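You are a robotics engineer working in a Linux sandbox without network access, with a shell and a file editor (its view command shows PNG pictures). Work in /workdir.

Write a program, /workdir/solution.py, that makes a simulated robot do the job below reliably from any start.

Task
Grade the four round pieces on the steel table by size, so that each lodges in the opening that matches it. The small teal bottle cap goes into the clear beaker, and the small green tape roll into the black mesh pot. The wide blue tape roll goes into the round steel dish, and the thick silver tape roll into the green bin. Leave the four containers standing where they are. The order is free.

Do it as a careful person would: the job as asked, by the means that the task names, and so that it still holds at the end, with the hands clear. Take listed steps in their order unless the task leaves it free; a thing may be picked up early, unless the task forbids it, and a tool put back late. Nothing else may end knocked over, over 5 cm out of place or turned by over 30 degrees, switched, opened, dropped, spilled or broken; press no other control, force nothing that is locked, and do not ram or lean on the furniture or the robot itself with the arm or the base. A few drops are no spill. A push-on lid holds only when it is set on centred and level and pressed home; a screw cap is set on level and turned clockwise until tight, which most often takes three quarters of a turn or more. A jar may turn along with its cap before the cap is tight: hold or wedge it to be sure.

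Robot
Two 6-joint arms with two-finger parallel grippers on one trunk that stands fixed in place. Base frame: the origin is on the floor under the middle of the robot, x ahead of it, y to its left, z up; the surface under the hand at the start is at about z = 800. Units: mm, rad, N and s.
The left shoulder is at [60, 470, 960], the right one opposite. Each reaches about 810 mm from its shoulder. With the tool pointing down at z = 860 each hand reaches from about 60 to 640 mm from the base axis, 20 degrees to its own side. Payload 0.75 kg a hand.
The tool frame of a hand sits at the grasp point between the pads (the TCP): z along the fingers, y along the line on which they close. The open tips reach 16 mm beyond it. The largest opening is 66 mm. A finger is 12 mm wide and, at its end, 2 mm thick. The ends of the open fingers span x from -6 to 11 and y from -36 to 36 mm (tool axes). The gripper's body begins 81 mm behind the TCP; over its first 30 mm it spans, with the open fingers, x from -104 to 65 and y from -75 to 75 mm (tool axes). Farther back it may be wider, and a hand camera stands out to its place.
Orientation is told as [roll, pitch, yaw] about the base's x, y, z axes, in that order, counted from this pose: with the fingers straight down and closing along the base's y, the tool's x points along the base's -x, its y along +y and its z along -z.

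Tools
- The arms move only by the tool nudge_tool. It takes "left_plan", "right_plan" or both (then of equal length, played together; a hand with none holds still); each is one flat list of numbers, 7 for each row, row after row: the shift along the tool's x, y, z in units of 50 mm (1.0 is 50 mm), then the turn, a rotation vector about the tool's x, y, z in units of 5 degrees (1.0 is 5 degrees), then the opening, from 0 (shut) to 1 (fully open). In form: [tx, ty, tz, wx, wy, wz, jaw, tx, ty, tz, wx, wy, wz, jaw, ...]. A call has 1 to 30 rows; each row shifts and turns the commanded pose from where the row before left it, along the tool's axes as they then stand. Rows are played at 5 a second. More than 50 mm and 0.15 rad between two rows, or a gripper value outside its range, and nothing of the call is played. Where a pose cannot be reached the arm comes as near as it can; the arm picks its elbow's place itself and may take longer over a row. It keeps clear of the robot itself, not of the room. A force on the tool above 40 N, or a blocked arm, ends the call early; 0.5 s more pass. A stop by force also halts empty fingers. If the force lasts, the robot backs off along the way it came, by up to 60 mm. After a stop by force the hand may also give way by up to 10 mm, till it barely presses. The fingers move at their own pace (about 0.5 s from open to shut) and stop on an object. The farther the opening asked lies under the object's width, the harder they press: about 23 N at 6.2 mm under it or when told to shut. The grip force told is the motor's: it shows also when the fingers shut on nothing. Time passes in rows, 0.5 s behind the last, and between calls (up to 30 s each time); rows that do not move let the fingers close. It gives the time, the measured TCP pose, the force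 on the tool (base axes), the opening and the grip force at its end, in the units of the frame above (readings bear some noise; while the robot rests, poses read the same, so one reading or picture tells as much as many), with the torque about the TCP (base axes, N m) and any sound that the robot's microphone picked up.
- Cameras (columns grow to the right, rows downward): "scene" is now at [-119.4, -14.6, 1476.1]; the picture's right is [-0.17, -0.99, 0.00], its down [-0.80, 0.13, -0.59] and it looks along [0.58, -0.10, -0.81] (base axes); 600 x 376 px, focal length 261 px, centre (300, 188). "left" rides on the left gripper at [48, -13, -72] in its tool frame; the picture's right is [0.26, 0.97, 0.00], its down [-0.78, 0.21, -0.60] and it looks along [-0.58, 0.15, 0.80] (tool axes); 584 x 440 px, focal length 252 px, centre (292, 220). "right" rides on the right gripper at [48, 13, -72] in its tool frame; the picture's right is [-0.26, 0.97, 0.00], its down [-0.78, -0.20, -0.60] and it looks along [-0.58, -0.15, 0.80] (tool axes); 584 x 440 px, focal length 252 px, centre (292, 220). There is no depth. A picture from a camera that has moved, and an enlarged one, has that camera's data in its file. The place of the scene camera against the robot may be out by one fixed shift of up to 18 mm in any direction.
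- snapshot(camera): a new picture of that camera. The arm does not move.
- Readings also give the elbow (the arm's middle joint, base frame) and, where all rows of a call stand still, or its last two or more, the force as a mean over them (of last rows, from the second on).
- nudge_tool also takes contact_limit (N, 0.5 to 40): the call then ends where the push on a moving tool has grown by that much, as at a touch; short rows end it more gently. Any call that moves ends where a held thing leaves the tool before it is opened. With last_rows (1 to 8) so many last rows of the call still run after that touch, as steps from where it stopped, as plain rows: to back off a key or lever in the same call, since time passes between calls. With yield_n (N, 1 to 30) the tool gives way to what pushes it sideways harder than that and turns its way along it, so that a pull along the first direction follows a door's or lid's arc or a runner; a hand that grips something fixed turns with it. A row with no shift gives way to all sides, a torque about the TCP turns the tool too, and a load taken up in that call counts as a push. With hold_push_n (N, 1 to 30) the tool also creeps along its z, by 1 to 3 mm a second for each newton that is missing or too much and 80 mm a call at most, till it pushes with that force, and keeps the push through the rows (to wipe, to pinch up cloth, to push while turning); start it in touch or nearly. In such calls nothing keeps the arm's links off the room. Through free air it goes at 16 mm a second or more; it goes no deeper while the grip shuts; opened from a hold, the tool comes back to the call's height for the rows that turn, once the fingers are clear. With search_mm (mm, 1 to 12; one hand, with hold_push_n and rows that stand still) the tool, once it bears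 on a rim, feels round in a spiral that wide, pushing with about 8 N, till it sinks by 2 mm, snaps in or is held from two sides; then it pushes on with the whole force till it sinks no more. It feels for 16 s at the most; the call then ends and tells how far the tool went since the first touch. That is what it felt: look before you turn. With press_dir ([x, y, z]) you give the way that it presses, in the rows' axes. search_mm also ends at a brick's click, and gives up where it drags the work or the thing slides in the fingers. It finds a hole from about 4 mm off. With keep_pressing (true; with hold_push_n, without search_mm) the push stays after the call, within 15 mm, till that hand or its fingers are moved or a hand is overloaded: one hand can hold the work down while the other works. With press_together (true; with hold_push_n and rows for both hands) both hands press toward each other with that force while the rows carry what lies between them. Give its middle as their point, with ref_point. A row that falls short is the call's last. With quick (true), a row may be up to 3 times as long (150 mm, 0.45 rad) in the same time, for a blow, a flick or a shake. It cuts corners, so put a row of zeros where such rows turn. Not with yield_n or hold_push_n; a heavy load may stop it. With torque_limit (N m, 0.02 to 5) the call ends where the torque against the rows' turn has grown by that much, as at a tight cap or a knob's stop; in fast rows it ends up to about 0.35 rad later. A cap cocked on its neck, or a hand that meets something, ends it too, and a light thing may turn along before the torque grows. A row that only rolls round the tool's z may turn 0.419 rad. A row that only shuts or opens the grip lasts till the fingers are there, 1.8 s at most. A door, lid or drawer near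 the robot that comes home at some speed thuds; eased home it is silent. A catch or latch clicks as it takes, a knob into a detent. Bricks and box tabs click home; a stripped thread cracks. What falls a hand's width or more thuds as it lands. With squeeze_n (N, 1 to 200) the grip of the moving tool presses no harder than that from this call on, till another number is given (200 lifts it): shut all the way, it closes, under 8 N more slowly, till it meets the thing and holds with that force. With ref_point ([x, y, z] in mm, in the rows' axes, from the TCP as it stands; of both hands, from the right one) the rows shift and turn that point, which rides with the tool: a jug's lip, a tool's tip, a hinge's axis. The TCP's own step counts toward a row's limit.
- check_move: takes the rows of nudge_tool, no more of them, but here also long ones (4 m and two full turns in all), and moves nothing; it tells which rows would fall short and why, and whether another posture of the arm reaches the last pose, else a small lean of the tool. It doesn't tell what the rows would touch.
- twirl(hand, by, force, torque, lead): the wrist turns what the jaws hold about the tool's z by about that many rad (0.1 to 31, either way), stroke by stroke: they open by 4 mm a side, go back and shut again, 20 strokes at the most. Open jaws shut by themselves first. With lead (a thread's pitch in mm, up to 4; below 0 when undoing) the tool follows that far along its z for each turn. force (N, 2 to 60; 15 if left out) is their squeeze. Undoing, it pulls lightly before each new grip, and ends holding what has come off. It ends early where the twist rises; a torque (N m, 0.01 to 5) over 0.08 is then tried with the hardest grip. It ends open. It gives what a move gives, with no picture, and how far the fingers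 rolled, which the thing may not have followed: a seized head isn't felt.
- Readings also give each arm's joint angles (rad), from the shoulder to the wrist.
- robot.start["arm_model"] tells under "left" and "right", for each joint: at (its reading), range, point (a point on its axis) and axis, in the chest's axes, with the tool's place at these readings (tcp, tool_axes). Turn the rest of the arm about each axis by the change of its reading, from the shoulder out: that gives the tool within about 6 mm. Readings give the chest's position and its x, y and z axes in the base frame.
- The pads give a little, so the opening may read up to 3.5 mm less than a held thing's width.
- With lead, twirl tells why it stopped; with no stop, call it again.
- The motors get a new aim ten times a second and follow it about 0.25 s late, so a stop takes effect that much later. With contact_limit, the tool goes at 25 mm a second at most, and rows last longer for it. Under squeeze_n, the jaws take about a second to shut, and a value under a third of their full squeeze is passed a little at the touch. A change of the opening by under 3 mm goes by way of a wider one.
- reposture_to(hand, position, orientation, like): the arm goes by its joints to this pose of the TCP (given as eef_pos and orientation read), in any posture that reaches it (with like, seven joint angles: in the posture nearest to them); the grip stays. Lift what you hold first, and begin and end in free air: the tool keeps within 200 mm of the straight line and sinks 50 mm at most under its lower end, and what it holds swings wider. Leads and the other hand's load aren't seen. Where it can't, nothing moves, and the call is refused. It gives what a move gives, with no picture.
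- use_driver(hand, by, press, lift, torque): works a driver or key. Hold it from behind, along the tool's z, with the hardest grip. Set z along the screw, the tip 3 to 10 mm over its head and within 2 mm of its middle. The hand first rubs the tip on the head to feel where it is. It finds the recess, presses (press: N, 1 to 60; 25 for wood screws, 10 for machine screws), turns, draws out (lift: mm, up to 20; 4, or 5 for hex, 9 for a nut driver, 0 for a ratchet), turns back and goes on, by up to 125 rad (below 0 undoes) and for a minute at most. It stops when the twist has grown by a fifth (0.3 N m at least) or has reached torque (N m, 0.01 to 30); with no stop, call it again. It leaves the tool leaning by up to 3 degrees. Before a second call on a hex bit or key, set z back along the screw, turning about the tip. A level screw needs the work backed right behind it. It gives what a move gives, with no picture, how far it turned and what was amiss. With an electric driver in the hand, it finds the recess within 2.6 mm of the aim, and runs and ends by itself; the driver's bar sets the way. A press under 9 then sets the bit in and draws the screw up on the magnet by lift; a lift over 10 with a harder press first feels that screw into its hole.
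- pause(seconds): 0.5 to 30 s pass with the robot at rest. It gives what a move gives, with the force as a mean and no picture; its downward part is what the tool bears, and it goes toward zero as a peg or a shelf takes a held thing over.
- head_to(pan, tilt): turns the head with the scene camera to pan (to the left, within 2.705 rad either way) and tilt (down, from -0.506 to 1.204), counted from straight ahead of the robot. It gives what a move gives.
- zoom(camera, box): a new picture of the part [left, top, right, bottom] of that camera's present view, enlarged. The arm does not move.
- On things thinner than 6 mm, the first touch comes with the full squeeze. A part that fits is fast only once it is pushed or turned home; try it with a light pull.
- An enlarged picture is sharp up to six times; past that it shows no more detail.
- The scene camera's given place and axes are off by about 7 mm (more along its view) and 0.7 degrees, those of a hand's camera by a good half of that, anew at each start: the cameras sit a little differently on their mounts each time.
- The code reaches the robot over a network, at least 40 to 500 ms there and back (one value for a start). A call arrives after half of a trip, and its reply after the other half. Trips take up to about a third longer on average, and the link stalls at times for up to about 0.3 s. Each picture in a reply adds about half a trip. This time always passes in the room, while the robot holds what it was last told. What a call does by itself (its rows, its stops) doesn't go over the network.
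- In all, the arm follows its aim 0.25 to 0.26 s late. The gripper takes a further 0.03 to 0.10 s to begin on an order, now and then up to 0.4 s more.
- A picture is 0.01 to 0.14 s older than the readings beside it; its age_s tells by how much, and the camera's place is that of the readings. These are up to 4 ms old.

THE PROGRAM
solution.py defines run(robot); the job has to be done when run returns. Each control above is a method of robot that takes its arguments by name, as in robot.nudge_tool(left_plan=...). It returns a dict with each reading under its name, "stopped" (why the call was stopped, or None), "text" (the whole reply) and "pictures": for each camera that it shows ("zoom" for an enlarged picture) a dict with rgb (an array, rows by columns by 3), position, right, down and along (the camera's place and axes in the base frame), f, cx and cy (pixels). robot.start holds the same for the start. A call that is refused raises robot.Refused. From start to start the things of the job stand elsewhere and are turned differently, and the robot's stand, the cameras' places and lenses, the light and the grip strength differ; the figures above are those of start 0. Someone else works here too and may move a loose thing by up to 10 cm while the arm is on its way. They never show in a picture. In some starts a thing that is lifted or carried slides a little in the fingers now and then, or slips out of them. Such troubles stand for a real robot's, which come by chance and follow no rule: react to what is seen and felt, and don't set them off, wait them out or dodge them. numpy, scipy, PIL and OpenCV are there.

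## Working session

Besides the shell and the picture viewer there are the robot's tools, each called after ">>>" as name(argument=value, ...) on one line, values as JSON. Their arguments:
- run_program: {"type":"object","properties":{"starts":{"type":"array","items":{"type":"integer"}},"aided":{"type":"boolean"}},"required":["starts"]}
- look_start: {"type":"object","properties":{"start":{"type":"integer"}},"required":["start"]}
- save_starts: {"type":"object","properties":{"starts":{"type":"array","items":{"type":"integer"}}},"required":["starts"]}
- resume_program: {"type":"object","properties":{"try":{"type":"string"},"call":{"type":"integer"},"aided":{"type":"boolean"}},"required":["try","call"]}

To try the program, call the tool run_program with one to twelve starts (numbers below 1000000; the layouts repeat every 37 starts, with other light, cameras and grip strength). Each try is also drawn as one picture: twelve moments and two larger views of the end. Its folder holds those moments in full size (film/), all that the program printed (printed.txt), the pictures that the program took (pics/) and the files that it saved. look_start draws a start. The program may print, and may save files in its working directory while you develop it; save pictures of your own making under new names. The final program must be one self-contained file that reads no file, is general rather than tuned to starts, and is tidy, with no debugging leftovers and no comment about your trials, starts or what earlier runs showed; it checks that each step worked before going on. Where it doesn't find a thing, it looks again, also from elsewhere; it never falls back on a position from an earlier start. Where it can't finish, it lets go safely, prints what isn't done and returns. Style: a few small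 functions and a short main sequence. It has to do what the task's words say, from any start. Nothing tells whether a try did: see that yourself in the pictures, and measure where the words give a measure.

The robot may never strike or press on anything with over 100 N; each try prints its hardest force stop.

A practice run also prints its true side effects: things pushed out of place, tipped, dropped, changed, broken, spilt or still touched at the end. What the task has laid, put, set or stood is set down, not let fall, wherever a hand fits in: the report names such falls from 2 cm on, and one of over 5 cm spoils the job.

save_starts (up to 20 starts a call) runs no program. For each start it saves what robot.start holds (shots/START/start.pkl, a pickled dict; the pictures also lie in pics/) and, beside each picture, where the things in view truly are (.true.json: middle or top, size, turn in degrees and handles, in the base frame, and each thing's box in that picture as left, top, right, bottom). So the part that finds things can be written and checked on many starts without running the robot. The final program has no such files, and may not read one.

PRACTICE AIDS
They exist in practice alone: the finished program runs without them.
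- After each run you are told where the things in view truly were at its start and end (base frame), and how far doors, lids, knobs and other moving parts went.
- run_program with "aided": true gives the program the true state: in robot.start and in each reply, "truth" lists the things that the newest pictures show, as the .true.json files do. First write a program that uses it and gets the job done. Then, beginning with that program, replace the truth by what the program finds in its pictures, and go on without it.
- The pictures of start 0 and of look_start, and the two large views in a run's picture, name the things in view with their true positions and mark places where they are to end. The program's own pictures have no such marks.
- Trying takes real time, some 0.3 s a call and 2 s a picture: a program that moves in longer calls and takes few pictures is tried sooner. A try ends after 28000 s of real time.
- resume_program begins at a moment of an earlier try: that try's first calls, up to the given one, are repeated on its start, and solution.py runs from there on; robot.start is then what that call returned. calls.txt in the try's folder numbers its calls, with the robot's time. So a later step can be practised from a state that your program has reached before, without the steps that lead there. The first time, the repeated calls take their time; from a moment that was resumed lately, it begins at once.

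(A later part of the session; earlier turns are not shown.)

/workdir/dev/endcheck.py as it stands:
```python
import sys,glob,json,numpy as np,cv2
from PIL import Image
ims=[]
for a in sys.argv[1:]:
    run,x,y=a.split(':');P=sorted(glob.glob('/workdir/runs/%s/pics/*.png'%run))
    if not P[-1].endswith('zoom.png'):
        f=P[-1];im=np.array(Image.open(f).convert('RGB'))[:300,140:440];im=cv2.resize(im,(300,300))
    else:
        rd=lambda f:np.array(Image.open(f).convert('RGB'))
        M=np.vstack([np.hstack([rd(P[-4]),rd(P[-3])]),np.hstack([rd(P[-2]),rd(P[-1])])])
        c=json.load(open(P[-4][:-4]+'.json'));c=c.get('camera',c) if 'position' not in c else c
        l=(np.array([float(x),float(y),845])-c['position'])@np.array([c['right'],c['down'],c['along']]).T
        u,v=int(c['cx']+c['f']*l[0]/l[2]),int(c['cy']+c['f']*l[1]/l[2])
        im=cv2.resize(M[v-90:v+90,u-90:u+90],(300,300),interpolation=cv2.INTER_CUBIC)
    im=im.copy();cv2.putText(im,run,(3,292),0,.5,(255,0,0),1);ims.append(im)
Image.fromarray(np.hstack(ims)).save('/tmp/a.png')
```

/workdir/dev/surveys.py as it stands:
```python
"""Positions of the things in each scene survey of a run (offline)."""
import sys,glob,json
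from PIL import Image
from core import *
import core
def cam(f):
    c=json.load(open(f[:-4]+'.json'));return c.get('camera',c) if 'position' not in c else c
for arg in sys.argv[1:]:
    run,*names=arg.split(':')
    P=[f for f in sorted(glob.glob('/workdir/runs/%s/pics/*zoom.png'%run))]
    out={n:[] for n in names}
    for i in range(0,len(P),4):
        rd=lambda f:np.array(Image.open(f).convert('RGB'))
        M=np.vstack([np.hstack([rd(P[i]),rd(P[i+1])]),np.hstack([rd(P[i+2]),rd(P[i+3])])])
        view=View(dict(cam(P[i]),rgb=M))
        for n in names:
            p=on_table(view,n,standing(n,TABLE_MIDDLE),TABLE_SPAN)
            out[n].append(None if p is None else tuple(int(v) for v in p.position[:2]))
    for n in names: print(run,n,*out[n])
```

>>> run_program(starts=[2035,2036,2037,2038,2039,2040,2041,2042,2043,2044,2045,2046])

```text
start 2035: the program ran to its end; ended at 253 s after 178 calls; force stops 0; side effects: none; picture: runs/046_start2035/film.png
truly, at the start (base frame, mm): lid middle [400.0, -81.0, 812.0], turned -90.0 degrees; lab beaker middle [506.0, -71.0, 847.0], turned 103.0 degrees; insulating tape middle [406.0, -177.0, 809.0], turned 130.0 degrees; pen pot middle [606.0, -190.0, 849.0], turned 35.0 degrees; masking tape middle [395.0, 94.0, 812.0], turned 61.0 degrees; steel parts dish middle [593.0, 181.0, 821.0], turned 38.0 degrees; duct tape middle [416.0, -307.0, 824.0], turned 14.0 degrees; green parts bin middle [655.0, -456.0, 862.0], turned -27.0 degrees
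truly, at the end (base frame, mm): lab beaker middle [507.0, -71.0, 847.0], turned 103.0 degrees; insulating tape middle [602.0, -188.0, 813.0], turned 52.0 degrees; pen pot middle [606.0, -190.0, 849.0], turned 35.0 degrees; masking tape middle [594.0, 183.0, 826.0], turned 80.0 degrees; steel parts dish middle [593.0, 181.0, 821.0], turned 38.0 degrees; duct tape middle [642.0, -458.0, 828.0], turned -42.0 degrees; green parts bin middle [653.0, -455.0, 862.0], turned -28.0 degrees

start 2036: the program ran to its end; ended at 296 s after 187 calls; force stops 0; side effects: none; picture: runs/046_start2036/film.png
truly, at the start (base frame, mm): lid middle [400.0, 10.0, 812.0], turned -90.0 degrees; lab beaker middle [591.0, 21.0, 847.0], turned -61.0 degrees; insulating tape middle [411.0, -223.0, 809.0], turned -121.0 degrees; pen pot middle [507.0, -96.0, 849.0], turned 175.0 degrees; masking tape middle [410.0, 134.0, 812.0], turned -92.0 degrees; steel parts dish middle [635.0, 227.0, 821.0], turned 23.0 degrees; duct tape middle [382.0, -411.0, 824.0], turned -44.0 degrees; green parts bin middle [615.0, -391.0, 862.0], turned 169.0 degrees
truly, at the end (base frame, mm): lid middle [593.0, 22.0, 816.0], turned -82.0 degrees; lab beaker middle [591.0, 21.0, 847.0], turned -61.0 degrees; insulating tape middle [507.0, -94.0, 813.0], turned -158.0 degrees; pen pot middle [507.0, -96.0, 849.0], turned 175.0 degrees; masking tape middle [635.0, 232.0, 826.0], turned -85.0 degrees; steel parts dish middle [635.0, 227.0, 821.0], turned 23.0 degrees; duct tape middle [612.0, -406.0, 828.0], turned -53.0 degrees; green parts bin middle [615.0, -391.0, 862.0], turned 169.0 degrees
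Setback: the silver roll is no longer under the hand.

start 2037: the program ran to its end; ended at 250 s after 181 calls; force stops 0; side effects: none; picture: runs/046_start2037/film.png
truly, at the start (base frame, mm): lid middle [350.0, 39.0, 812.0], turned -90.0 degrees; lab beaker middle [562.0, 58.0, 847.0], turned 171.0 degrees; insulating tape middle [381.0, -165.0, 809.0], turned -63.0 degrees; pen pot middle [514.0, -60.0, 849.0], turned -64.0 degrees; masking tape middle [336.0, 280.0, 812.0], turned 129.0 degrees; steel parts dish middle [542.0, 250.0, 821.0], turned -60.0 degrees; duct tape middle [354.0, -299.0, 824.0], turned -85.0 degrees; green parts bin middle [611.0, -336.0, 862.0], turned -177.0 degrees
truly, at the end (base frame, mm): lid middle [564.0, 55.0, 816.0], turned -69.0 degrees; lab beaker middle [562.0, 58.0, 847.0], turned 171.0 degrees; insulating tape middle [510.0, -64.0, 835.0], turned 132.0 degrees; pen pot middle [514.0, -60.0, 849.0], turned -65.0 degrees; masking tape middle [544.0, 252.0, 826.0], turned 95.0 degrees; steel parts dish middle [542.0, 250.0, 821.0], turned -60.0 degrees; duct tape middle [615.0, -325.0, 828.0], turned -95.0 degrees; green parts bin middle [611.0, -336.0, 862.0], turned -177.0 degrees

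start 2038: the program ran to its end; ended at 251 s after 173 calls; force stops 0; side effects: none; picture: runs/046_start2038/film.png
truly, at the start (base frame, mm): lid middle [350.0, -71.0, 812.0], turned -90.0 degrees; lab beaker middle [456.0, -78.0, 847.0], turned 141.0 degrees; insulating tape middle [370.0, -212.0, 809.0], turned 137.0 degrees; pen pot middle [540.0, -195.0, 849.0], turned 1.0 degrees; masking tape middle [348.0, 115.0, 812.0], turned 63.0 degrees; steel parts dish middle [566.0, 177.0, 821.0], turned -18.0 degrees; duct tape middle [336.0, -518.0, 824.0], turned 1.0 degrees; green parts bin middle [571.0, -346.0, 862.0], turned -102.0 degrees
truly, at the end (base frame, mm): lab beaker middle [457.0, -79.0, 847.0], turned 141.0 degrees; insulating tape middle [541.0, -191.0, 813.0], turned 101.0 degrees; pen pot middle [540.0, -195.0, 849.0], turned 1.0 degrees; masking tape middle [572.0, 176.0, 826.0], turned 71.0 degrees; steel parts dish middle [566.0, 177.0, 821.0], turned -18.0 degrees; duct tape middle [577.0, -346.0, 828.0], turned 90.0 degrees; green parts bin middle [571.0, -346.0, 862.0], turned -102.0 degrees

start 2039: the program ran to its end; ended at 266 s after 174 calls; force stops 0; side effects: none; picture: runs/046_start2039/film.png
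truly, at the start (base frame, mm): lid middle [300.0, 22.0, 812.0], turned -90.0 degrees; lab beaker middle [419.0, 77.0, 847.0], turned -4.0 degrees; insulating tape middle [319.0, -75.0, 809.0], turned -133.0 degrees; pen pot middle [510.0, -62.0, 849.0], turned 93.0 degrees; masking tape middle [326.0, 309.0, 812.0], turned -71.0 degrees; steel parts dish middle [562.0, 115.0, 821.0], turned -13.0 degrees; duct tape middle [285.0, -336.0, 824.0], turned 70.0 degrees; green parts bin middle [531.0, -388.0, 862.0], turned 76.0 degrees
truly, at the end (base frame, mm): lid middle [420.0, 77.0, 816.0], turned -61.0 degrees; lab beaker middle [419.0, 77.0, 847.0], turned -4.0 degrees; insulating tape middle [511.0, -67.0, 835.0], turned 148.0 degrees; pen pot middle [510.0, -61.0, 849.0], turned 93.0 degrees; masking tape middle [561.0, 117.0, 826.0], turned -92.0 degrees; steel parts dish middle [562.0, 115.0, 821.0], turned -13.0 degrees; duct tape middle [532.0, -392.0, 828.0], turned 113.0 degrees; green parts bin middle [531.0, -388.0, 862.0], turned 76.0 degrees

start 2040: the program ran to its end; ended at 268 s after 177 calls; force stops 0; side effects: none; picture: runs/046_start2040/film.png
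truly, at the start (base frame, mm): lid middle [350.0, 97.0, 812.0], turned -90.0 degrees; lab beaker middle [480.0, -29.0, 847.0], turned 113.0 degrees; insulating tape middle [347.0, -58.0, 809.0], turned -163.0 degrees; pen pot middle [590.0, 5.0, 849.0], turned 6.0 degrees; masking tape middle [341.0, 253.0, 812.0], turned -168.0 degrees; steel parts dish middle [586.0, 249.0, 821.0], turned -88.0 degrees; duct tape middle [347.0, -259.0, 824.0], turned -43.0 degrees; green parts bin middle [521.0, -254.0, 862.0], turned -1.0 degrees
truly, at the end (base frame, mm): lid middle [487.0, -31.0, 816.0], turned -94.0 degrees; lab beaker middle [481.0, -27.0, 847.0], turned 113.0 degrees; insulating tape middle [592.0, 8.0, 813.0], turned 163.0 degrees; pen pot middle [590.0, 6.0, 849.0], turned 6.0 degrees; masking tape middle [589.0, 252.0, 826.0], turned -168.0 degrees; steel parts dish middle [586.0, 249.0, 821.0], turned -88.0 degrees; duct tape middle [524.0, -288.0, 828.0], turned -99.0 degrees; green parts bin middle [521.0, -254.0, 862.0], turned -1.0 degrees

start 2041: the program ran to its end; ended at 339 s after 222 calls; force stops 0; side effects: none; picture: runs/046_start2041/film.png
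truly, at the start (base frame, mm): lid middle [350.0, -87.0, 812.0], turned -90.0 degrees; lab beaker middle [597.0, -63.0, 847.0], turned -2.0 degrees; insulating tape middle [350.0, -165.0, 809.0], turned 107.0 degrees; pen pot middle [524.0, -280.0, 849.0], turned 102.0 degrees; masking tape middle [323.0, 48.0, 812.0], turned -173.0 degrees; steel parts dish middle [542.0, 115.0, 821.0], turned -174.0 degrees; duct tape middle [339.0, -333.0, 824.0], turned 51.0 degrees; green parts bin middle [573.0, -498.0, 862.0], turned 99.0 degrees
truly, at the end (base frame, mm): lab beaker middle [596.0, -61.0, 847.0], turned -3.0 degrees; insulating tape middle [523.0, -282.0, 813.0], turned 6.0 degrees; pen pot middle [525.0, -278.0, 849.0], turned 102.0 degrees; masking tape middle [542.0, 116.0, 826.0], turned 177.0 degrees; steel parts dish middle [542.0, 115.0, 821.0], turned -174.0 degrees; duct tape middle [559.0, -489.0, 828.0], turned 107.0 degrees; green parts bin middle [573.0, -498.0, 862.0], turned 99.0 degrees
Setback: the blue roll is no longer under the hand.
Setback: the blue roll slipped out of the fingers.

start 2042: the program ran to its end; ended at 297 s after 193 calls; force stops 0; side effects: none; picture: runs/046_start2042/film.png
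truly, at the start (base frame, mm): lid middle [350.0, 22.0, 812.0], turned -90.0 degrees; lab beaker middle [460.0, 78.0, 847.0], turned 82.0 degrees; insulating tape middle [319.0, -95.0, 809.0], turned 68.0 degrees; pen pot middle [552.0, -65.0, 849.0], turned 174.0 degrees; masking tape middle [389.0, 241.0, 812.0], turned -161.0 degrees; steel parts dish middle [633.0, 187.0, 821.0], turned 84.0 degrees; duct tape middle [330.0, -386.0, 824.0], turned -103.0 degrees; green parts bin middle [629.0, -350.0, 862.0], turned 63.0 degrees
truly, at the end (base frame, mm): lid middle [469.0, 76.0, 816.0], turned -67.0 degrees; lab beaker middle [460.0, 78.0, 847.0], turned 82.0 degrees; insulating tape middle [556.0, -62.0, 813.0], turned -31.0 degrees; pen pot middle [553.0, -62.0, 849.0], turned 174.0 degrees; masking tape middle [636.0, 184.0, 826.0], turned -169.0 degrees; steel parts dish middle [633.0, 187.0, 821.0], turned 84.0 degrees; duct tape middle [632.0, -348.0, 828.0], turned -63.0 degrees; green parts bin middle [629.0, -350.0, 862.0], turned 63.0 degrees
Setback: the silver roll is no longer under the hand.

start 2043: the program ran to its end; ended at 320 s after 182 calls; force stops 0; side effects: none; picture: runs/046_start2043/film.png
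truly, at the start (base frame, mm): lid middle [350.0, 30.0, 812.0], turned -90.0 degrees; lab beaker middle [467.0, 51.0, 847.0], turned -93.0 degrees; insulating tape middle [345.0, -131.0, 809.0], turned -145.0 degrees; pen pot middle [544.0, -57.0, 849.0], turned 102.0 degrees; masking tape middle [326.0, 196.0, 812.0], turned -137.0 degrees; steel parts dish middle [620.0, 176.0, 821.0], turned 73.0 degrees; duct tape middle [329.0, -248.0, 824.0], turned -1.0 degrees; green parts bin middle [509.0, -405.0, 862.0], turned -180.0 degrees
truly, at the end (base frame, mm): lid middle [474.0, 41.0, 816.0], turned -79.0 degrees; lab beaker middle [467.0, 51.0, 847.0], turned -93.0 degrees; insulating tape middle [547.0, -53.0, 813.0], turned 135.0 degrees; pen pot middle [546.0, -54.0, 849.0], turned 101.0 degrees; masking tape middle [619.0, 178.0, 826.0], turned -157.0 degrees; steel parts dish middle [620.0, 176.0, 821.0], turned 73.0 degrees; duct tape middle [502.0, -413.0, 828.0], turned -58.0 degrees; green parts bin middle [509.0, -405.0, 862.0], turned -180.0 degrees

start 2044: the program ran to its end; ended at 290 s after 186 calls; force stops 0; side effects: none; picture: runs/046_start2044/film.png
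truly, at the start (base frame, mm): lid middle [350.0, 161.0, 812.0], turned -90.0 degrees; lab beaker middle [470.0, 173.0, 847.0], turned -90.0 degrees; insulating tape middle [357.0, -19.0, 809.0], turned -46.0 degrees; pen pot middle [477.0, 75.0, 849.0], turned 2.0 degrees; masking tape middle [335.0, 301.0, 812.0], turned 98.0 degrees; steel parts dish middle [499.0, 312.0, 821.0], turned -85.0 degrees; duct tape middle [324.0, -185.0, 824.0], turned 24.0 degrees; green parts bin middle [516.0, -168.0, 862.0], turned 10.0 degrees
truly, at the end (base frame, mm): lid middle [472.0, 174.0, 816.0], turned -94.0 degrees; lab beaker middle [471.0, 174.0, 847.0], turned -90.0 degrees; insulating tape middle [475.0, 73.0, 813.0], turned 44.0 degrees; pen pot middle [476.0, 74.0, 849.0], turned 2.0 degrees; masking tape middle [502.0, 316.0, 826.0], turned 115.0 degrees; steel parts dish middle [499.0, 312.0, 821.0], turned -85.0 degrees; duct tape middle [526.0, -198.0, 828.0], turned 1.0 degrees; green parts bin middle [516.0, -168.0, 862.0], turned 10.0 degrees
Setback: the silver roll is no longer under the hand.

start 2045: the program ran to its end; ended at 263 s after 170 calls; force stops 0; side effects: none; picture: runs/046_start2045/film.png
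truly, at the start (base frame, mm): lid middle [350.0, -1.0, 812.0], turned -90.0 degrees; lab beaker middle [596.0, 20.0, 847.0], turned -32.0 degrees; insulating tape middle [340.0, -111.0, 809.0], turned 126.0 degrees; pen pot middle [452.0, -31.0, 849.0], turned -106.0 degrees; masking tape middle [422.0, 140.0, 812.0], turned 145.0 degrees; steel parts dish middle [621.0, 255.0, 821.0], turned 5.0 degrees; duct tape middle [373.0, -446.0, 824.0], turned -172.0 degrees; green parts bin middle [624.0, -350.0, 862.0], turned -89.0 degrees
truly, at the end (base frame, mm): lid middle [604.0, 15.0, 816.0], turned -73.0 degrees; lab beaker middle [597.0, 20.0, 847.0], turned -32.0 degrees; insulating tape middle [450.0, -33.0, 813.0], turned 49.0 degrees; pen pot middle [453.0, -29.0, 849.0], turned -107.0 degrees; masking tape middle [621.0, 256.0, 826.0], turned 150.0 degrees; steel parts dish middle [621.0, 255.0, 821.0], turned 5.0 degrees; duct tape middle [624.0, -352.0, 828.0], turned -101.0 degrees; green parts bin middle [624.0, -350.0, 862.0], turned -89.0 degrees

start 2046: the program ran to its end; ended at 253 s after 181 calls; force stops 0; side effects: none; picture: runs/046_start2046/film.png
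truly, at the start (base frame, mm): lid middle [315.0, 70.0, 812.0], turned -90.0 degrees; lab beaker middle [430.0, 149.0, 847.0], turned -104.0 degrees; insulating tape middle [391.0, -17.0, 809.0], turned -99.0 degrees; pen pot middle [522.0, -30.0, 849.0], turned -5.0 degrees; masking tape middle [311.0, 265.0, 812.0], turned -92.0 degrees; steel parts dish middle [582.0, 235.0, 821.0], turned -102.0 degrees; duct tape middle [315.0, -268.0, 824.0], turned 178.0 degrees; green parts bin middle [524.0, -340.0, 862.0], turned 134.0 degrees
truly, at the end (base frame, mm): lid middle [439.0, 144.0, 816.0], turned -59.0 degrees; lab beaker middle [430.0, 148.0, 847.0], turned -104.0 degrees; insulating tape middle [524.0, -26.0, 813.0], turned 166.0 degrees; pen pot middle [524.0, -26.0, 849.0], turned -5.0 degrees; masking tape middle [582.0, 236.0, 826.0], turned -88.0 degrees; steel parts dish middle [582.0, 235.0, 821.0], turned -102.0 degrees; duct tape middle [506.0, -352.0, 828.0], turned 77.0 degrees; green parts bin middle [524.0, -340.0, 862.0], turned 134.0 degrees
```

```bash
cd /workdir; cmp solution.py dev/core_v9.py && cmp solution.py runs/046_start2046/solution.py && echo "solution.py = version run in 046"; python3 dev/endcheck.py 046_start2035:507:-71 046_start2038:457:-79 046_start2041:596:-61 046_start2037:514:-60 046_start2039:510:-61; grep -n -i "trial\|start [0-9]\|debug\|earlier\|open(\|pickle\|truth" solution.py; grep -n "#" solution.py | cut -c1-150
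```

```text
solution.py = version run in 046
17:TABLE_SPAN, INNER_SPAN = (300, 530), (180, 370)  # from the middle: as far as things may be, and well inside the edges
18:FENCE = -530.0  # the fence on the right is beyond this y, and beyond all things
19:TRUNK_FRONT, TRUNK_TOP = 160.0, 930.0  # a hand keeps clear of the robot's trunk beyond this x or above this z
21:CRUISE = 965.0  # a hand whose lowest point is at this height clears all things
22:CLEARANCE = 30.0  # of a carried piece over what stands on its way
24:WRIST = 200.0  # from the TCP back to the wrist's middle
26:PARTLY = 0.7  # the share of its least score that a half hidden thing has to show
30:SIGHT_LINE = np.array([-0.27, 0.0, 0.963])  # from a hand's camera past the fingers, in tool axes
53:# ---------------------------------------------------------------- geometry
89:# ---------------------------------------------------------------- models of the things and the hand
91:# How an edge looks. Colours are steps in log(red / green) and log(blue / green), from outside to inside.
140:# In the order of searching: what is found is left out of the picture for the fainter things after it.
211:# ---------------------------------------------------------------- seeing
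399:# ---------------------------------------------------------------- an arm
408:        self.skew, self.skew_weight = np.zeros(3), np.full(3, 0.1)  # from the hand's turn as read to its turn as seen
409:        self.shift = np.zeros(3)  # from where the scene camera puts a thing to where this hand finds it
410:        self.senses = np.zeros(3)  # the ways in which the base, shoulder and elbow joints last turned
411:        self.mount_errors = []  # from where the camera sees the fingers to where they are read, in tool axes
444:        self.cut_by_slip = "left the tool" in reason  # may come a call late, so a slip is told by the opening
569:# ---------------------------------------------------------------- choosing hand poses
676:# ---------------------------------------------------------------- steps
771:    arm.failed_grasps.append(Pose(things[piece].position, rotation))  # till the piece is held
825:    # The bin has to be sighted from afar, so the close look at the piece tells its place better.
```

View /tmp/a.png

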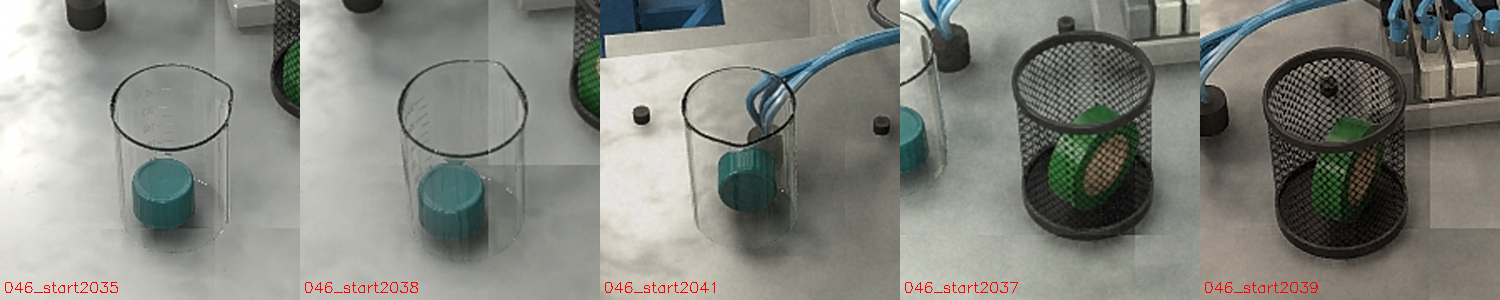

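>>> run_program(starts=[3058,3059,3060,3061,3062,3063,3064,3065,3066,3067,3068,3069])

```text
start 3058: the program ran to its end; ended at 262 s after 178 calls; force stops 0; side effects: none; picture: runs/047_start3058/film.png
truly, at the start (base frame, mm): lid middle [350.0, 26.0, 812.0], turned -90.0 degrees; lab beaker middle [478.0, 50.0, 847.0], turned -3.0 degrees; insulating tape middle [355.0, -201.0, 809.0], turned 55.0 degrees; pen pot middle [449.0, -66.0, 849.0], turned -26.0 degrees; masking tape middle [347.0, 148.0, 812.0], turned 116.0 degrees; steel parts dish middle [643.0, 217.0, 821.0], turned 45.0 degrees; duct tape middle [321.0, -399.0, 824.0], turned 73.0 degrees; green parts bin middle [556.0, -414.0, 862.0], turned -76.0 degrees
truly, at the end (base frame, mm): lid middle [486.0, 41.0, 816.0], turned -77.0 degrees; lab beaker middle [478.0, 50.0, 847.0], turned -3.0 degrees; insulating tape middle [451.0, -61.0, 813.0], turned -1.0 degrees; pen pot middle [449.0, -66.0, 849.0], turned -25.0 degrees; masking tape middle [644.0, 219.0, 826.0], turned 119.0 degrees; steel parts dish middle [643.0, 217.0, 821.0], turned 44.0 degrees; duct tape middle [554.0, -413.0, 828.0], turned 154.0 degrees; green parts bin middle [556.0, -414.0, 862.0], turned -76.0 degrees

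start 3059: the program ran to its end; ended at 250 s after 177 calls; force stops 0; side effects: none; picture: runs/047_start3059/film.png
truly, at the start (base frame, mm): lid middle [320.0, 120.0, 812.0], turned -90.0 degrees; lab beaker middle [433.0, 258.0, 847.0], turned 101.0 degrees; insulating tape middle [307.0, 22.0, 809.0], turned 53.0 degrees; pen pot middle [412.0, 25.0, 849.0], turned 103.0 degrees; masking tape middle [320.0, 260.0, 812.0], turned -90.0 degrees; steel parts dish middle [600.0, 205.0, 821.0], turned 146.0 degrees; duct tape middle [321.0, -176.0, 824.0], turned 166.0 degrees; green parts bin middle [480.0, -190.0, 862.0], turned 0.0 degrees
truly, at the end (base frame, mm): lid middle [433.0, 258.0, 816.0], turned -21.0 degrees; lab beaker middle [433.0, 258.0, 847.0], turned 101.0 degrees; insulating tape middle [413.0, 25.0, 813.0], turned 80.0 degrees; pen pot middle [412.0, 23.0, 849.0], turned 103.0 degrees; masking tape middle [600.0, 206.0, 826.0], turned -88.0 degrees; steel parts dish middle [600.0, 205.0, 821.0], turned 146.0 degrees; duct tape middle [476.0, -222.0, 828.0], turned 93.0 degrees; green parts bin middle [480.0, -190.0, 862.0], turned 0.0 degrees

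start 3060: the program ran to its end; ended at 317 s after 190 calls; force stops 0; side effects: none; picture: runs/047_start3060/film.png
truly, at the start (base frame, mm): lid middle [350.0, -24.0, 812.0], turned -90.0 degrees; lab beaker middle [474.0, -18.0, 847.0], turned -98.0 degrees; insulating tape middle [327.0, -172.0, 809.0], turned 139.0 degrees; pen pot middle [481.0, -139.0, 849.0], turned -45.0 degrees; masking tape middle [317.0, 90.0, 812.0], turned 5.0 degrees; steel parts dish middle [529.0, 145.0, 821.0], turned 49.0 degrees; duct tape middle [321.0, -311.0, 824.0], turned 163.0 degrees; green parts bin middle [547.0, -410.0, 862.0], turned 19.0 degrees
truly, at the end (base frame, mm): lab beaker middle [473.0, -17.0, 847.0], turned -98.0 degrees; insulating tape middle [481.0, -135.0, 813.0], turned 103.0 degrees; pen pot middle [481.0, -139.0, 849.0], turned -45.0 degrees; masking tape middle [533.0, 148.0, 826.0], turned 18.0 degrees; steel parts dish middle [533.0, 146.0, 821.0], turned 49.0 degrees; duct tape middle [556.0, -437.0, 828.0], turned 143.0 degrees; green parts bin middle [547.0, -410.0, 862.0], turned 19.0 degrees
Setback: the green roll is no longer under the hand.

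start 3061: the program ran to its end; ended at 292 s after 171 calls; force stops 0; side effects: none; picture: runs/047_start3061/film.png
truly, at the start (base frame, mm): lid middle [350.0, -36.0, 812.0], turned -90.0 degrees; lab beaker middle [565.0, -125.0, 847.0], turned 179.0 degrees; insulating tape middle [306.0, -178.0, 809.0], turned 55.0 degrees; pen pot middle [466.0, -166.0, 849.0], turned 169.0 degrees; masking tape middle [336.0, 158.0, 812.0], turned 12.0 degrees; steel parts dish middle [591.0, 111.0, 821.0], turned 159.0 degrees; duct tape middle [339.0, -462.0, 824.0], turned -174.0 degrees; green parts bin middle [609.0, -437.0, 862.0], turned -143.0 degrees
truly, at the end (base frame, mm): lab beaker middle [566.0, -127.0, 847.0], turned 180.0 degrees; insulating tape middle [468.0, -163.0, 813.0], turned -14.0 degrees; pen pot middle [466.0, -165.0, 849.0], turned 169.0 degrees; masking tape middle [591.0, 116.0, 826.0], turned 14.0 degrees; steel parts dish middle [591.0, 111.0, 821.0], turned 159.0 degrees; duct tape middle [626.0, -461.0, 828.0], turned -156.0 degrees; green parts bin middle [609.0, -437.0, 862.0], turned -143.0 degrees

start 3062: the program ran to its end; ended at 319 s after 209 calls; force stops 0; side effects: none; picture: runs/047_start3062/film.png
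truly, at the start (base frame, mm): lid middle [350.0, 48.0, 812.0], turned -90.0 degrees; lab beaker middle [441.0, 76.0, 847.0], turned -1.0 degrees; insulating tape middle [336.0, -31.0, 809.0], turned 153.0 degrees; pen pot middle [530.0, -72.0, 849.0], turned 95.0 degrees; masking tape middle [420.0, 251.0, 812.0], turned 178.0 degrees; steel parts dish middle [623.0, 239.0, 821.0], turned -168.0 degrees; duct tape middle [352.0, -207.0, 824.0], turned -95.0 degrees; green parts bin middle [628.0, -330.0, 862.0], turned -138.0 degrees
truly, at the end (base frame, mm): lid middle [448.0, 66.0, 816.0], turned -117.0 degrees; lab beaker middle [439.0, 74.0, 847.0], turned -2.0 degrees; insulating tape middle [532.0, -68.0, 813.0], turned 38.0 degrees; pen pot middle [532.0, -69.0, 849.0], turned 95.0 degrees; masking tape middle [623.0, 241.0, 826.0], turned 174.0 degrees; steel parts dish middle [623.0, 239.0, 821.0], turned -168.0 degrees; duct tape middle [649.0, -346.0, 828.0], turned -122.0 degrees; green parts bin middle [628.0, -330.0, 862.0], turned -138.0 degrees
Setback: the silver roll slipped out of the fingers.
Setback: the silver roll is no longer under the hand.

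start 3063: the program ran to its end; ended at 262 s after 188 calls; force stops 0; side effects: none; picture: runs/047_start3063/film.png
truly, at the start (base frame, mm): lid middle [400.0, -25.0, 812.0], turned -90.0 degrees; lab beaker middle [586.0, -29.0, 847.0], turned -122.0 degrees; insulating tape middle [459.0, -131.0, 809.0], turned 129.0 degrees; pen pot middle [558.0, -142.0, 849.0], turned -176.0 degrees; masking tape middle [373.0, 131.0, 812.0], turned -108.0 degrees; steel parts dish middle [633.0, 150.0, 821.0], turned 54.0 degrees; duct tape middle [365.0, -375.0, 824.0], turned 176.0 degrees; green parts bin middle [599.0, -461.0, 862.0], turned -5.0 degrees
truly, at the end (base frame, mm): lab beaker middle [586.0, -32.0, 847.0], turned -121.0 degrees; insulating tape middle [554.0, -144.0, 835.0], turned -19.0 degrees; pen pot middle [559.0, -140.0, 849.0], turned -176.0 degrees; masking tape middle [631.0, 151.0, 826.0], turned -99.0 degrees; steel parts dish middle [633.0, 150.0, 821.0], turned 54.0 degrees; duct tape middle [591.0, -493.0, 828.0], turned 130.0 degrees; green parts bin middle [599.0, -461.0, 862.0], turned -5.0 degrees

start 3064: the program ran to its end; ended at 255 s after 179 calls; force stops 0; side effects: none; picture: runs/047_start3064/film.png
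truly, at the start (base frame, mm): lid middle [300.0, -7.0, 812.0], turned -90.0 degrees; lab beaker middle [451.0, 5.0, 847.0], turned -94.0 degrees; insulating tape middle [288.0, -141.0, 809.0], turned 46.0 degrees; pen pot middle [461.0, -107.0, 849.0], turned -51.0 degrees; masking tape middle [268.0, 221.0, 812.0], turned 86.0 degrees; steel parts dish middle [538.0, 196.0, 821.0], turned 130.0 degrees; duct tape middle [320.0, -418.0, 824.0], turned 172.0 degrees; green parts bin middle [530.0, -426.0, 862.0], turned 82.0 degrees
truly, at the end (base frame, mm): lab beaker middle [450.0, 6.0, 847.0], turned -94.0 degrees; insulating tape middle [465.0, -104.0, 813.0], turned -49.0 degrees; pen pot middle [461.0, -106.0, 849.0], turned -51.0 degrees; masking tape middle [541.0, 198.0, 826.0], turned 20.0 degrees; steel parts dish middle [538.0, 196.0, 821.0], turned 130.0 degrees; duct tape middle [568.0, -424.0, 828.0], turned -114.0 degrees; green parts bin middle [530.0, -426.0, 862.0], turned 82.0 degrees

start 3065: the program ran to its end; ended at 303 s after 185 calls; force stops 0; side effects: none; picture: runs/047_start3065/film.png
truly, at the start (base frame, mm): lid middle [350.0, -58.0, 812.0], turned -90.0 degrees; lab beaker middle [586.0, -58.0, 847.0], turned -24.0 degrees; insulating tape middle [343.0, -221.0, 809.0], turned -5.0 degrees; pen pot middle [451.0, -150.0, 849.0], turned -84.0 degrees; masking tape middle [327.0, 190.0, 812.0], turned -39.0 degrees; steel parts dish middle [557.0, 218.0, 821.0], turned -62.0 degrees; duct tape middle [362.0, -360.0, 824.0], turned 91.0 degrees; green parts bin middle [581.0, -465.0, 862.0], turned 10.0 degrees
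truly, at the end (base frame, mm): lid middle [580.0, -66.0, 824.0], turned -58.0 degrees; lab beaker middle [586.0, -58.0, 847.0], turned -24.0 degrees; insulating tape middle [454.0, -150.0, 813.0], turned -95.0 degrees; pen pot middle [454.0, -147.0, 849.0], turned -85.0 degrees; masking tape middle [558.0, 218.0, 826.0], turned -105.0 degrees; steel parts dish middle [557.0, 218.0, 821.0], turned -62.0 degrees; duct tape middle [596.0, -494.0, 828.0], turned 71.0 degrees; green parts bin middle [581.0, -465.0, 862.0], turned 10.0 degrees

start 3066: the program ran to its end; ended at 275 s after 173 calls; force stops 0; side effects: none; picture: runs/047_start3066/film.png
truly, at the start (base frame, mm): lid middle [400.0, 33.0, 812.0], turned -90.0 degrees; lab beaker middle [575.0, 67.0, 847.0], turned -179.0 degrees; insulating tape middle [349.0, -79.0, 809.0], turned 156.0 degrees; pen pot middle [578.0, -49.0, 849.0], turned -176.0 degrees; masking tape middle [426.0, 270.0, 812.0], turned 111.0 degrees; steel parts dish middle [619.0, 227.0, 821.0], turned -166.0 degrees; duct tape middle [368.0, -388.0, 824.0], turned -171.0 degrees; green parts bin middle [584.0, -421.0, 862.0], turned -138.0 degrees
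truly, at the end (base frame, mm): lid middle [573.0, 71.0, 816.0], turned -82.0 degrees; lab beaker middle [575.0, 67.0, 847.0], turned -179.0 degrees; insulating tape middle [579.0, -44.0, 813.0], turned 85.0 degrees; pen pot middle [578.0, -45.0, 849.0], turned -176.0 degrees; masking tape middle [619.0, 230.0, 826.0], turned 105.0 degrees; steel parts dish middle [619.0, 227.0, 821.0], turned -166.0 degrees; duct tape middle [605.0, -451.0, 828.0], turned -171.0 degrees; green parts bin middle [584.0, -421.0, 862.0], turned -138.0 degrees

start 3067: the program ran to its end; ended at 330 s after 218 calls; force stops 0; side effects: none; picture: runs/047_start3067/film.png
truly, at the start (base frame, mm): lid middle [300.0, -20.0, 812.0], turned -90.0 degrees; lab beaker middle [506.0, -39.0, 847.0], turned 6.0 degrees; insulating tape middle [270.0, -125.0, 809.0], turned 88.0 degrees; pen pot middle [395.0, -108.0, 849.0], turned -174.0 degrees; masking tape middle [311.0, 185.0, 812.0], turned -139.0 degrees; steel parts dish middle [570.0, 162.0, 821.0], turned 139.0 degrees; duct tape middle [289.0, -303.0, 824.0], turned -80.0 degrees; green parts bin middle [493.0, -318.0, 862.0], turned -172.0 degrees
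truly, at the end (base frame, mm): lab beaker middle [506.0, -39.0, 847.0], turned 6.0 degrees; insulating tape middle [392.0, -106.0, 813.0], turned -22.0 degrees; pen pot middle [396.0, -107.0, 849.0], turned -174.0 degrees; masking tape middle [572.0, 159.0, 826.0], turned -138.0 degrees; steel parts dish middle [570.0, 162.0, 821.0], turned 139.0 degrees; duct tape middle [498.0, -357.0, 828.0], turned -101.0 degrees; green parts bin middle [493.0, -318.0, 862.0], turned -172.0 degrees
Setback: the silver roll slipped out of the fingers.
Setback: the silver roll is no longer under the hand.

start 3068: the program ran to its end; ended at 305 s after 205 calls; force stops 0; side effects: none; picture: runs/047_start3068/film.png
truly, at the start (base frame, mm): lid middle [383.0, 70.0, 812.0], turned -90.0 degrees; lab beaker middle [503.0, 82.0, 847.0], turned -90.0 degrees; insulating tape middle [360.0, -118.0, 809.0], turned 37.0 degrees; pen pot middle [547.0, -30.0, 849.0], turned -114.0 degrees; masking tape middle [362.0, 208.0, 812.0], turned -136.0 degrees; steel parts dish middle [641.0, 171.0, 821.0], turned -8.0 degrees; duct tape middle [346.0, -350.0, 824.0], turned 71.0 degrees; green parts bin middle [529.0, -318.0, 862.0], turned 2.0 degrees
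truly, at the end (base frame, mm): lid middle [508.0, 68.0, 816.0], turned -80.0 degrees; lab beaker middle [501.0, 78.0, 847.0], turned -90.0 degrees; insulating tape middle [560.0, -34.0, 813.0], turned -52.0 degrees; pen pot middle [555.0, -35.0, 849.0], turned -114.0 degrees; masking tape middle [642.0, 177.0, 826.0], turned -176.0 degrees; steel parts dish middle [641.0, 171.0, 821.0], turned -8.0 degrees; duct tape middle [533.0, -351.0, 828.0], turned 38.0 degrees; green parts bin middle [529.0, -318.0, 862.0], turned 2.0 degrees
Setback: the green roll is no longer under the hand.

start 3069: the program ran to its end; ended at 268 s after 188 calls; force stops 0; side effects: none; picture: runs/047_start3069/film.png
truly, at the start (base frame, mm): lid middle [300.0, 28.0, 812.0], turned -90.0 degrees; lab beaker middle [541.0, 26.0, 847.0], turned 40.0 degrees; insulating tape middle [252.0, -135.0, 809.0], turned -13.0 degrees; pen pot middle [400.0, -70.0, 849.0], turned -25.0 degrees; masking tape middle [284.0, 243.0, 812.0], turned 34.0 degrees; steel parts dish middle [553.0, 253.0, 821.0], turned 1.0 degrees; duct tape middle [289.0, -422.0, 824.0], turned -32.0 degrees; green parts bin middle [487.0, -280.0, 862.0], turned -6.0 degrees
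truly, at the end (base frame, mm): lid middle [545.0, 23.0, 816.0], turned -74.0 degrees; lab beaker middle [541.0, 26.0, 847.0], turned 40.0 degrees; insulating tape middle [402.0, -69.0, 813.0], turned -80.0 degrees; pen pot middle [400.0, -70.0, 849.0], turned -25.0 degrees; masking tape middle [553.0, 248.0, 826.0], turned -22.0 degrees; steel parts dish middle [553.0, 253.0, 821.0], turned 1.0 degrees; duct tape middle [490.0, -313.0, 828.0], turned -53.0 degrees; green parts bin middle [487.0, -280.0, 862.0], turned -6.0 degrees
Setback: the silver roll is no longer under the hand.
```

```bash
cd /workdir; python3 dev/endcheck.py 047_start3060:473:-17 047_start3061:566:-127 047_start3063:586:-32 047_start3064:450:6 047_start3067:506:-39; cd dev; python3 surveys.py "046_start2036:silver roll" "046_start2041:blue roll" "046_start2042:silver roll" "046_start2044:silver roll" "047_start3060:green roll" "047_start3062:silver roll" "047_start3067:silver roll" "047_start3068:green roll" "047_start3069:silver roll"; cd ..; cmp solution.py runs/047_start3069/solution.py && echo "solution.py = version run in 047"
```

```text
046_start2036 silver roll (360, -413) (374, -501) None None None (611, 223) (610, 224) (610, 224)
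046_start2041 blue roll (315, 52) (316, 52) (315, 52) (371, 78) (370, 79) None (545, 122) (545, 122) (545, 122)
046_start2042 silver roll (323, -379) (380, -432) None None None (615, 187) (615, 186) (615, 187)
046_start2044 silver roll (334, -176) (364, -220) None None None None None None
047_start3060 green roll (346, -153) (346, -153) (346, -153) (346, -153) (346, -153) (369, -204) (504, -115) (504, -115)
047_start3062 silver roll (345, -197) (344, -197) (334, -253) None (651, -339) (651, -339) (652, -339) (651, -339) (651, -339)
047_start3067 silver roll (277, -317) (255, -288) (316, -350) None None None (554, 138) None None
047_start3068 green roll (367, -112) (367, -112) (367, -112) (367, -112) (367, -112) (336, -49) (575, -27) (575, -27)
047_start3069 silver roll (279, -421) (329, -336) None None None (528, 253) (528, 254) (528, 254)
solution.py = version run in 047
```

View /tmp/a.png

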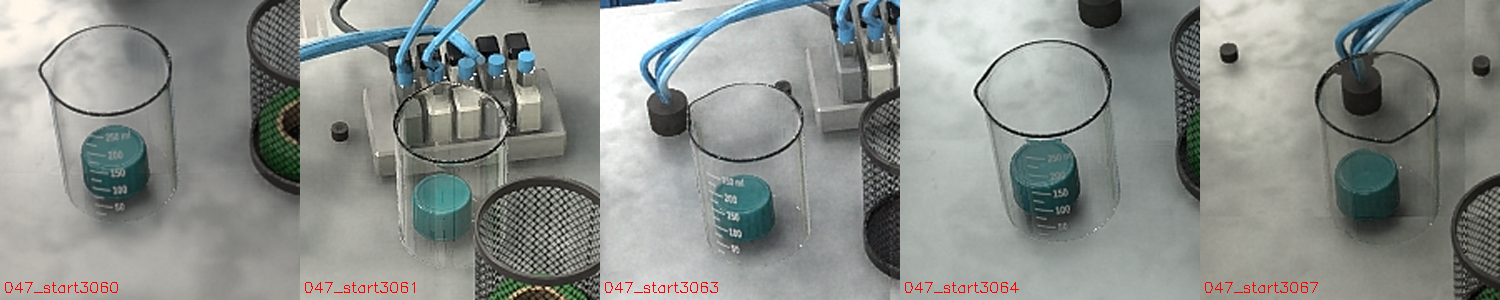

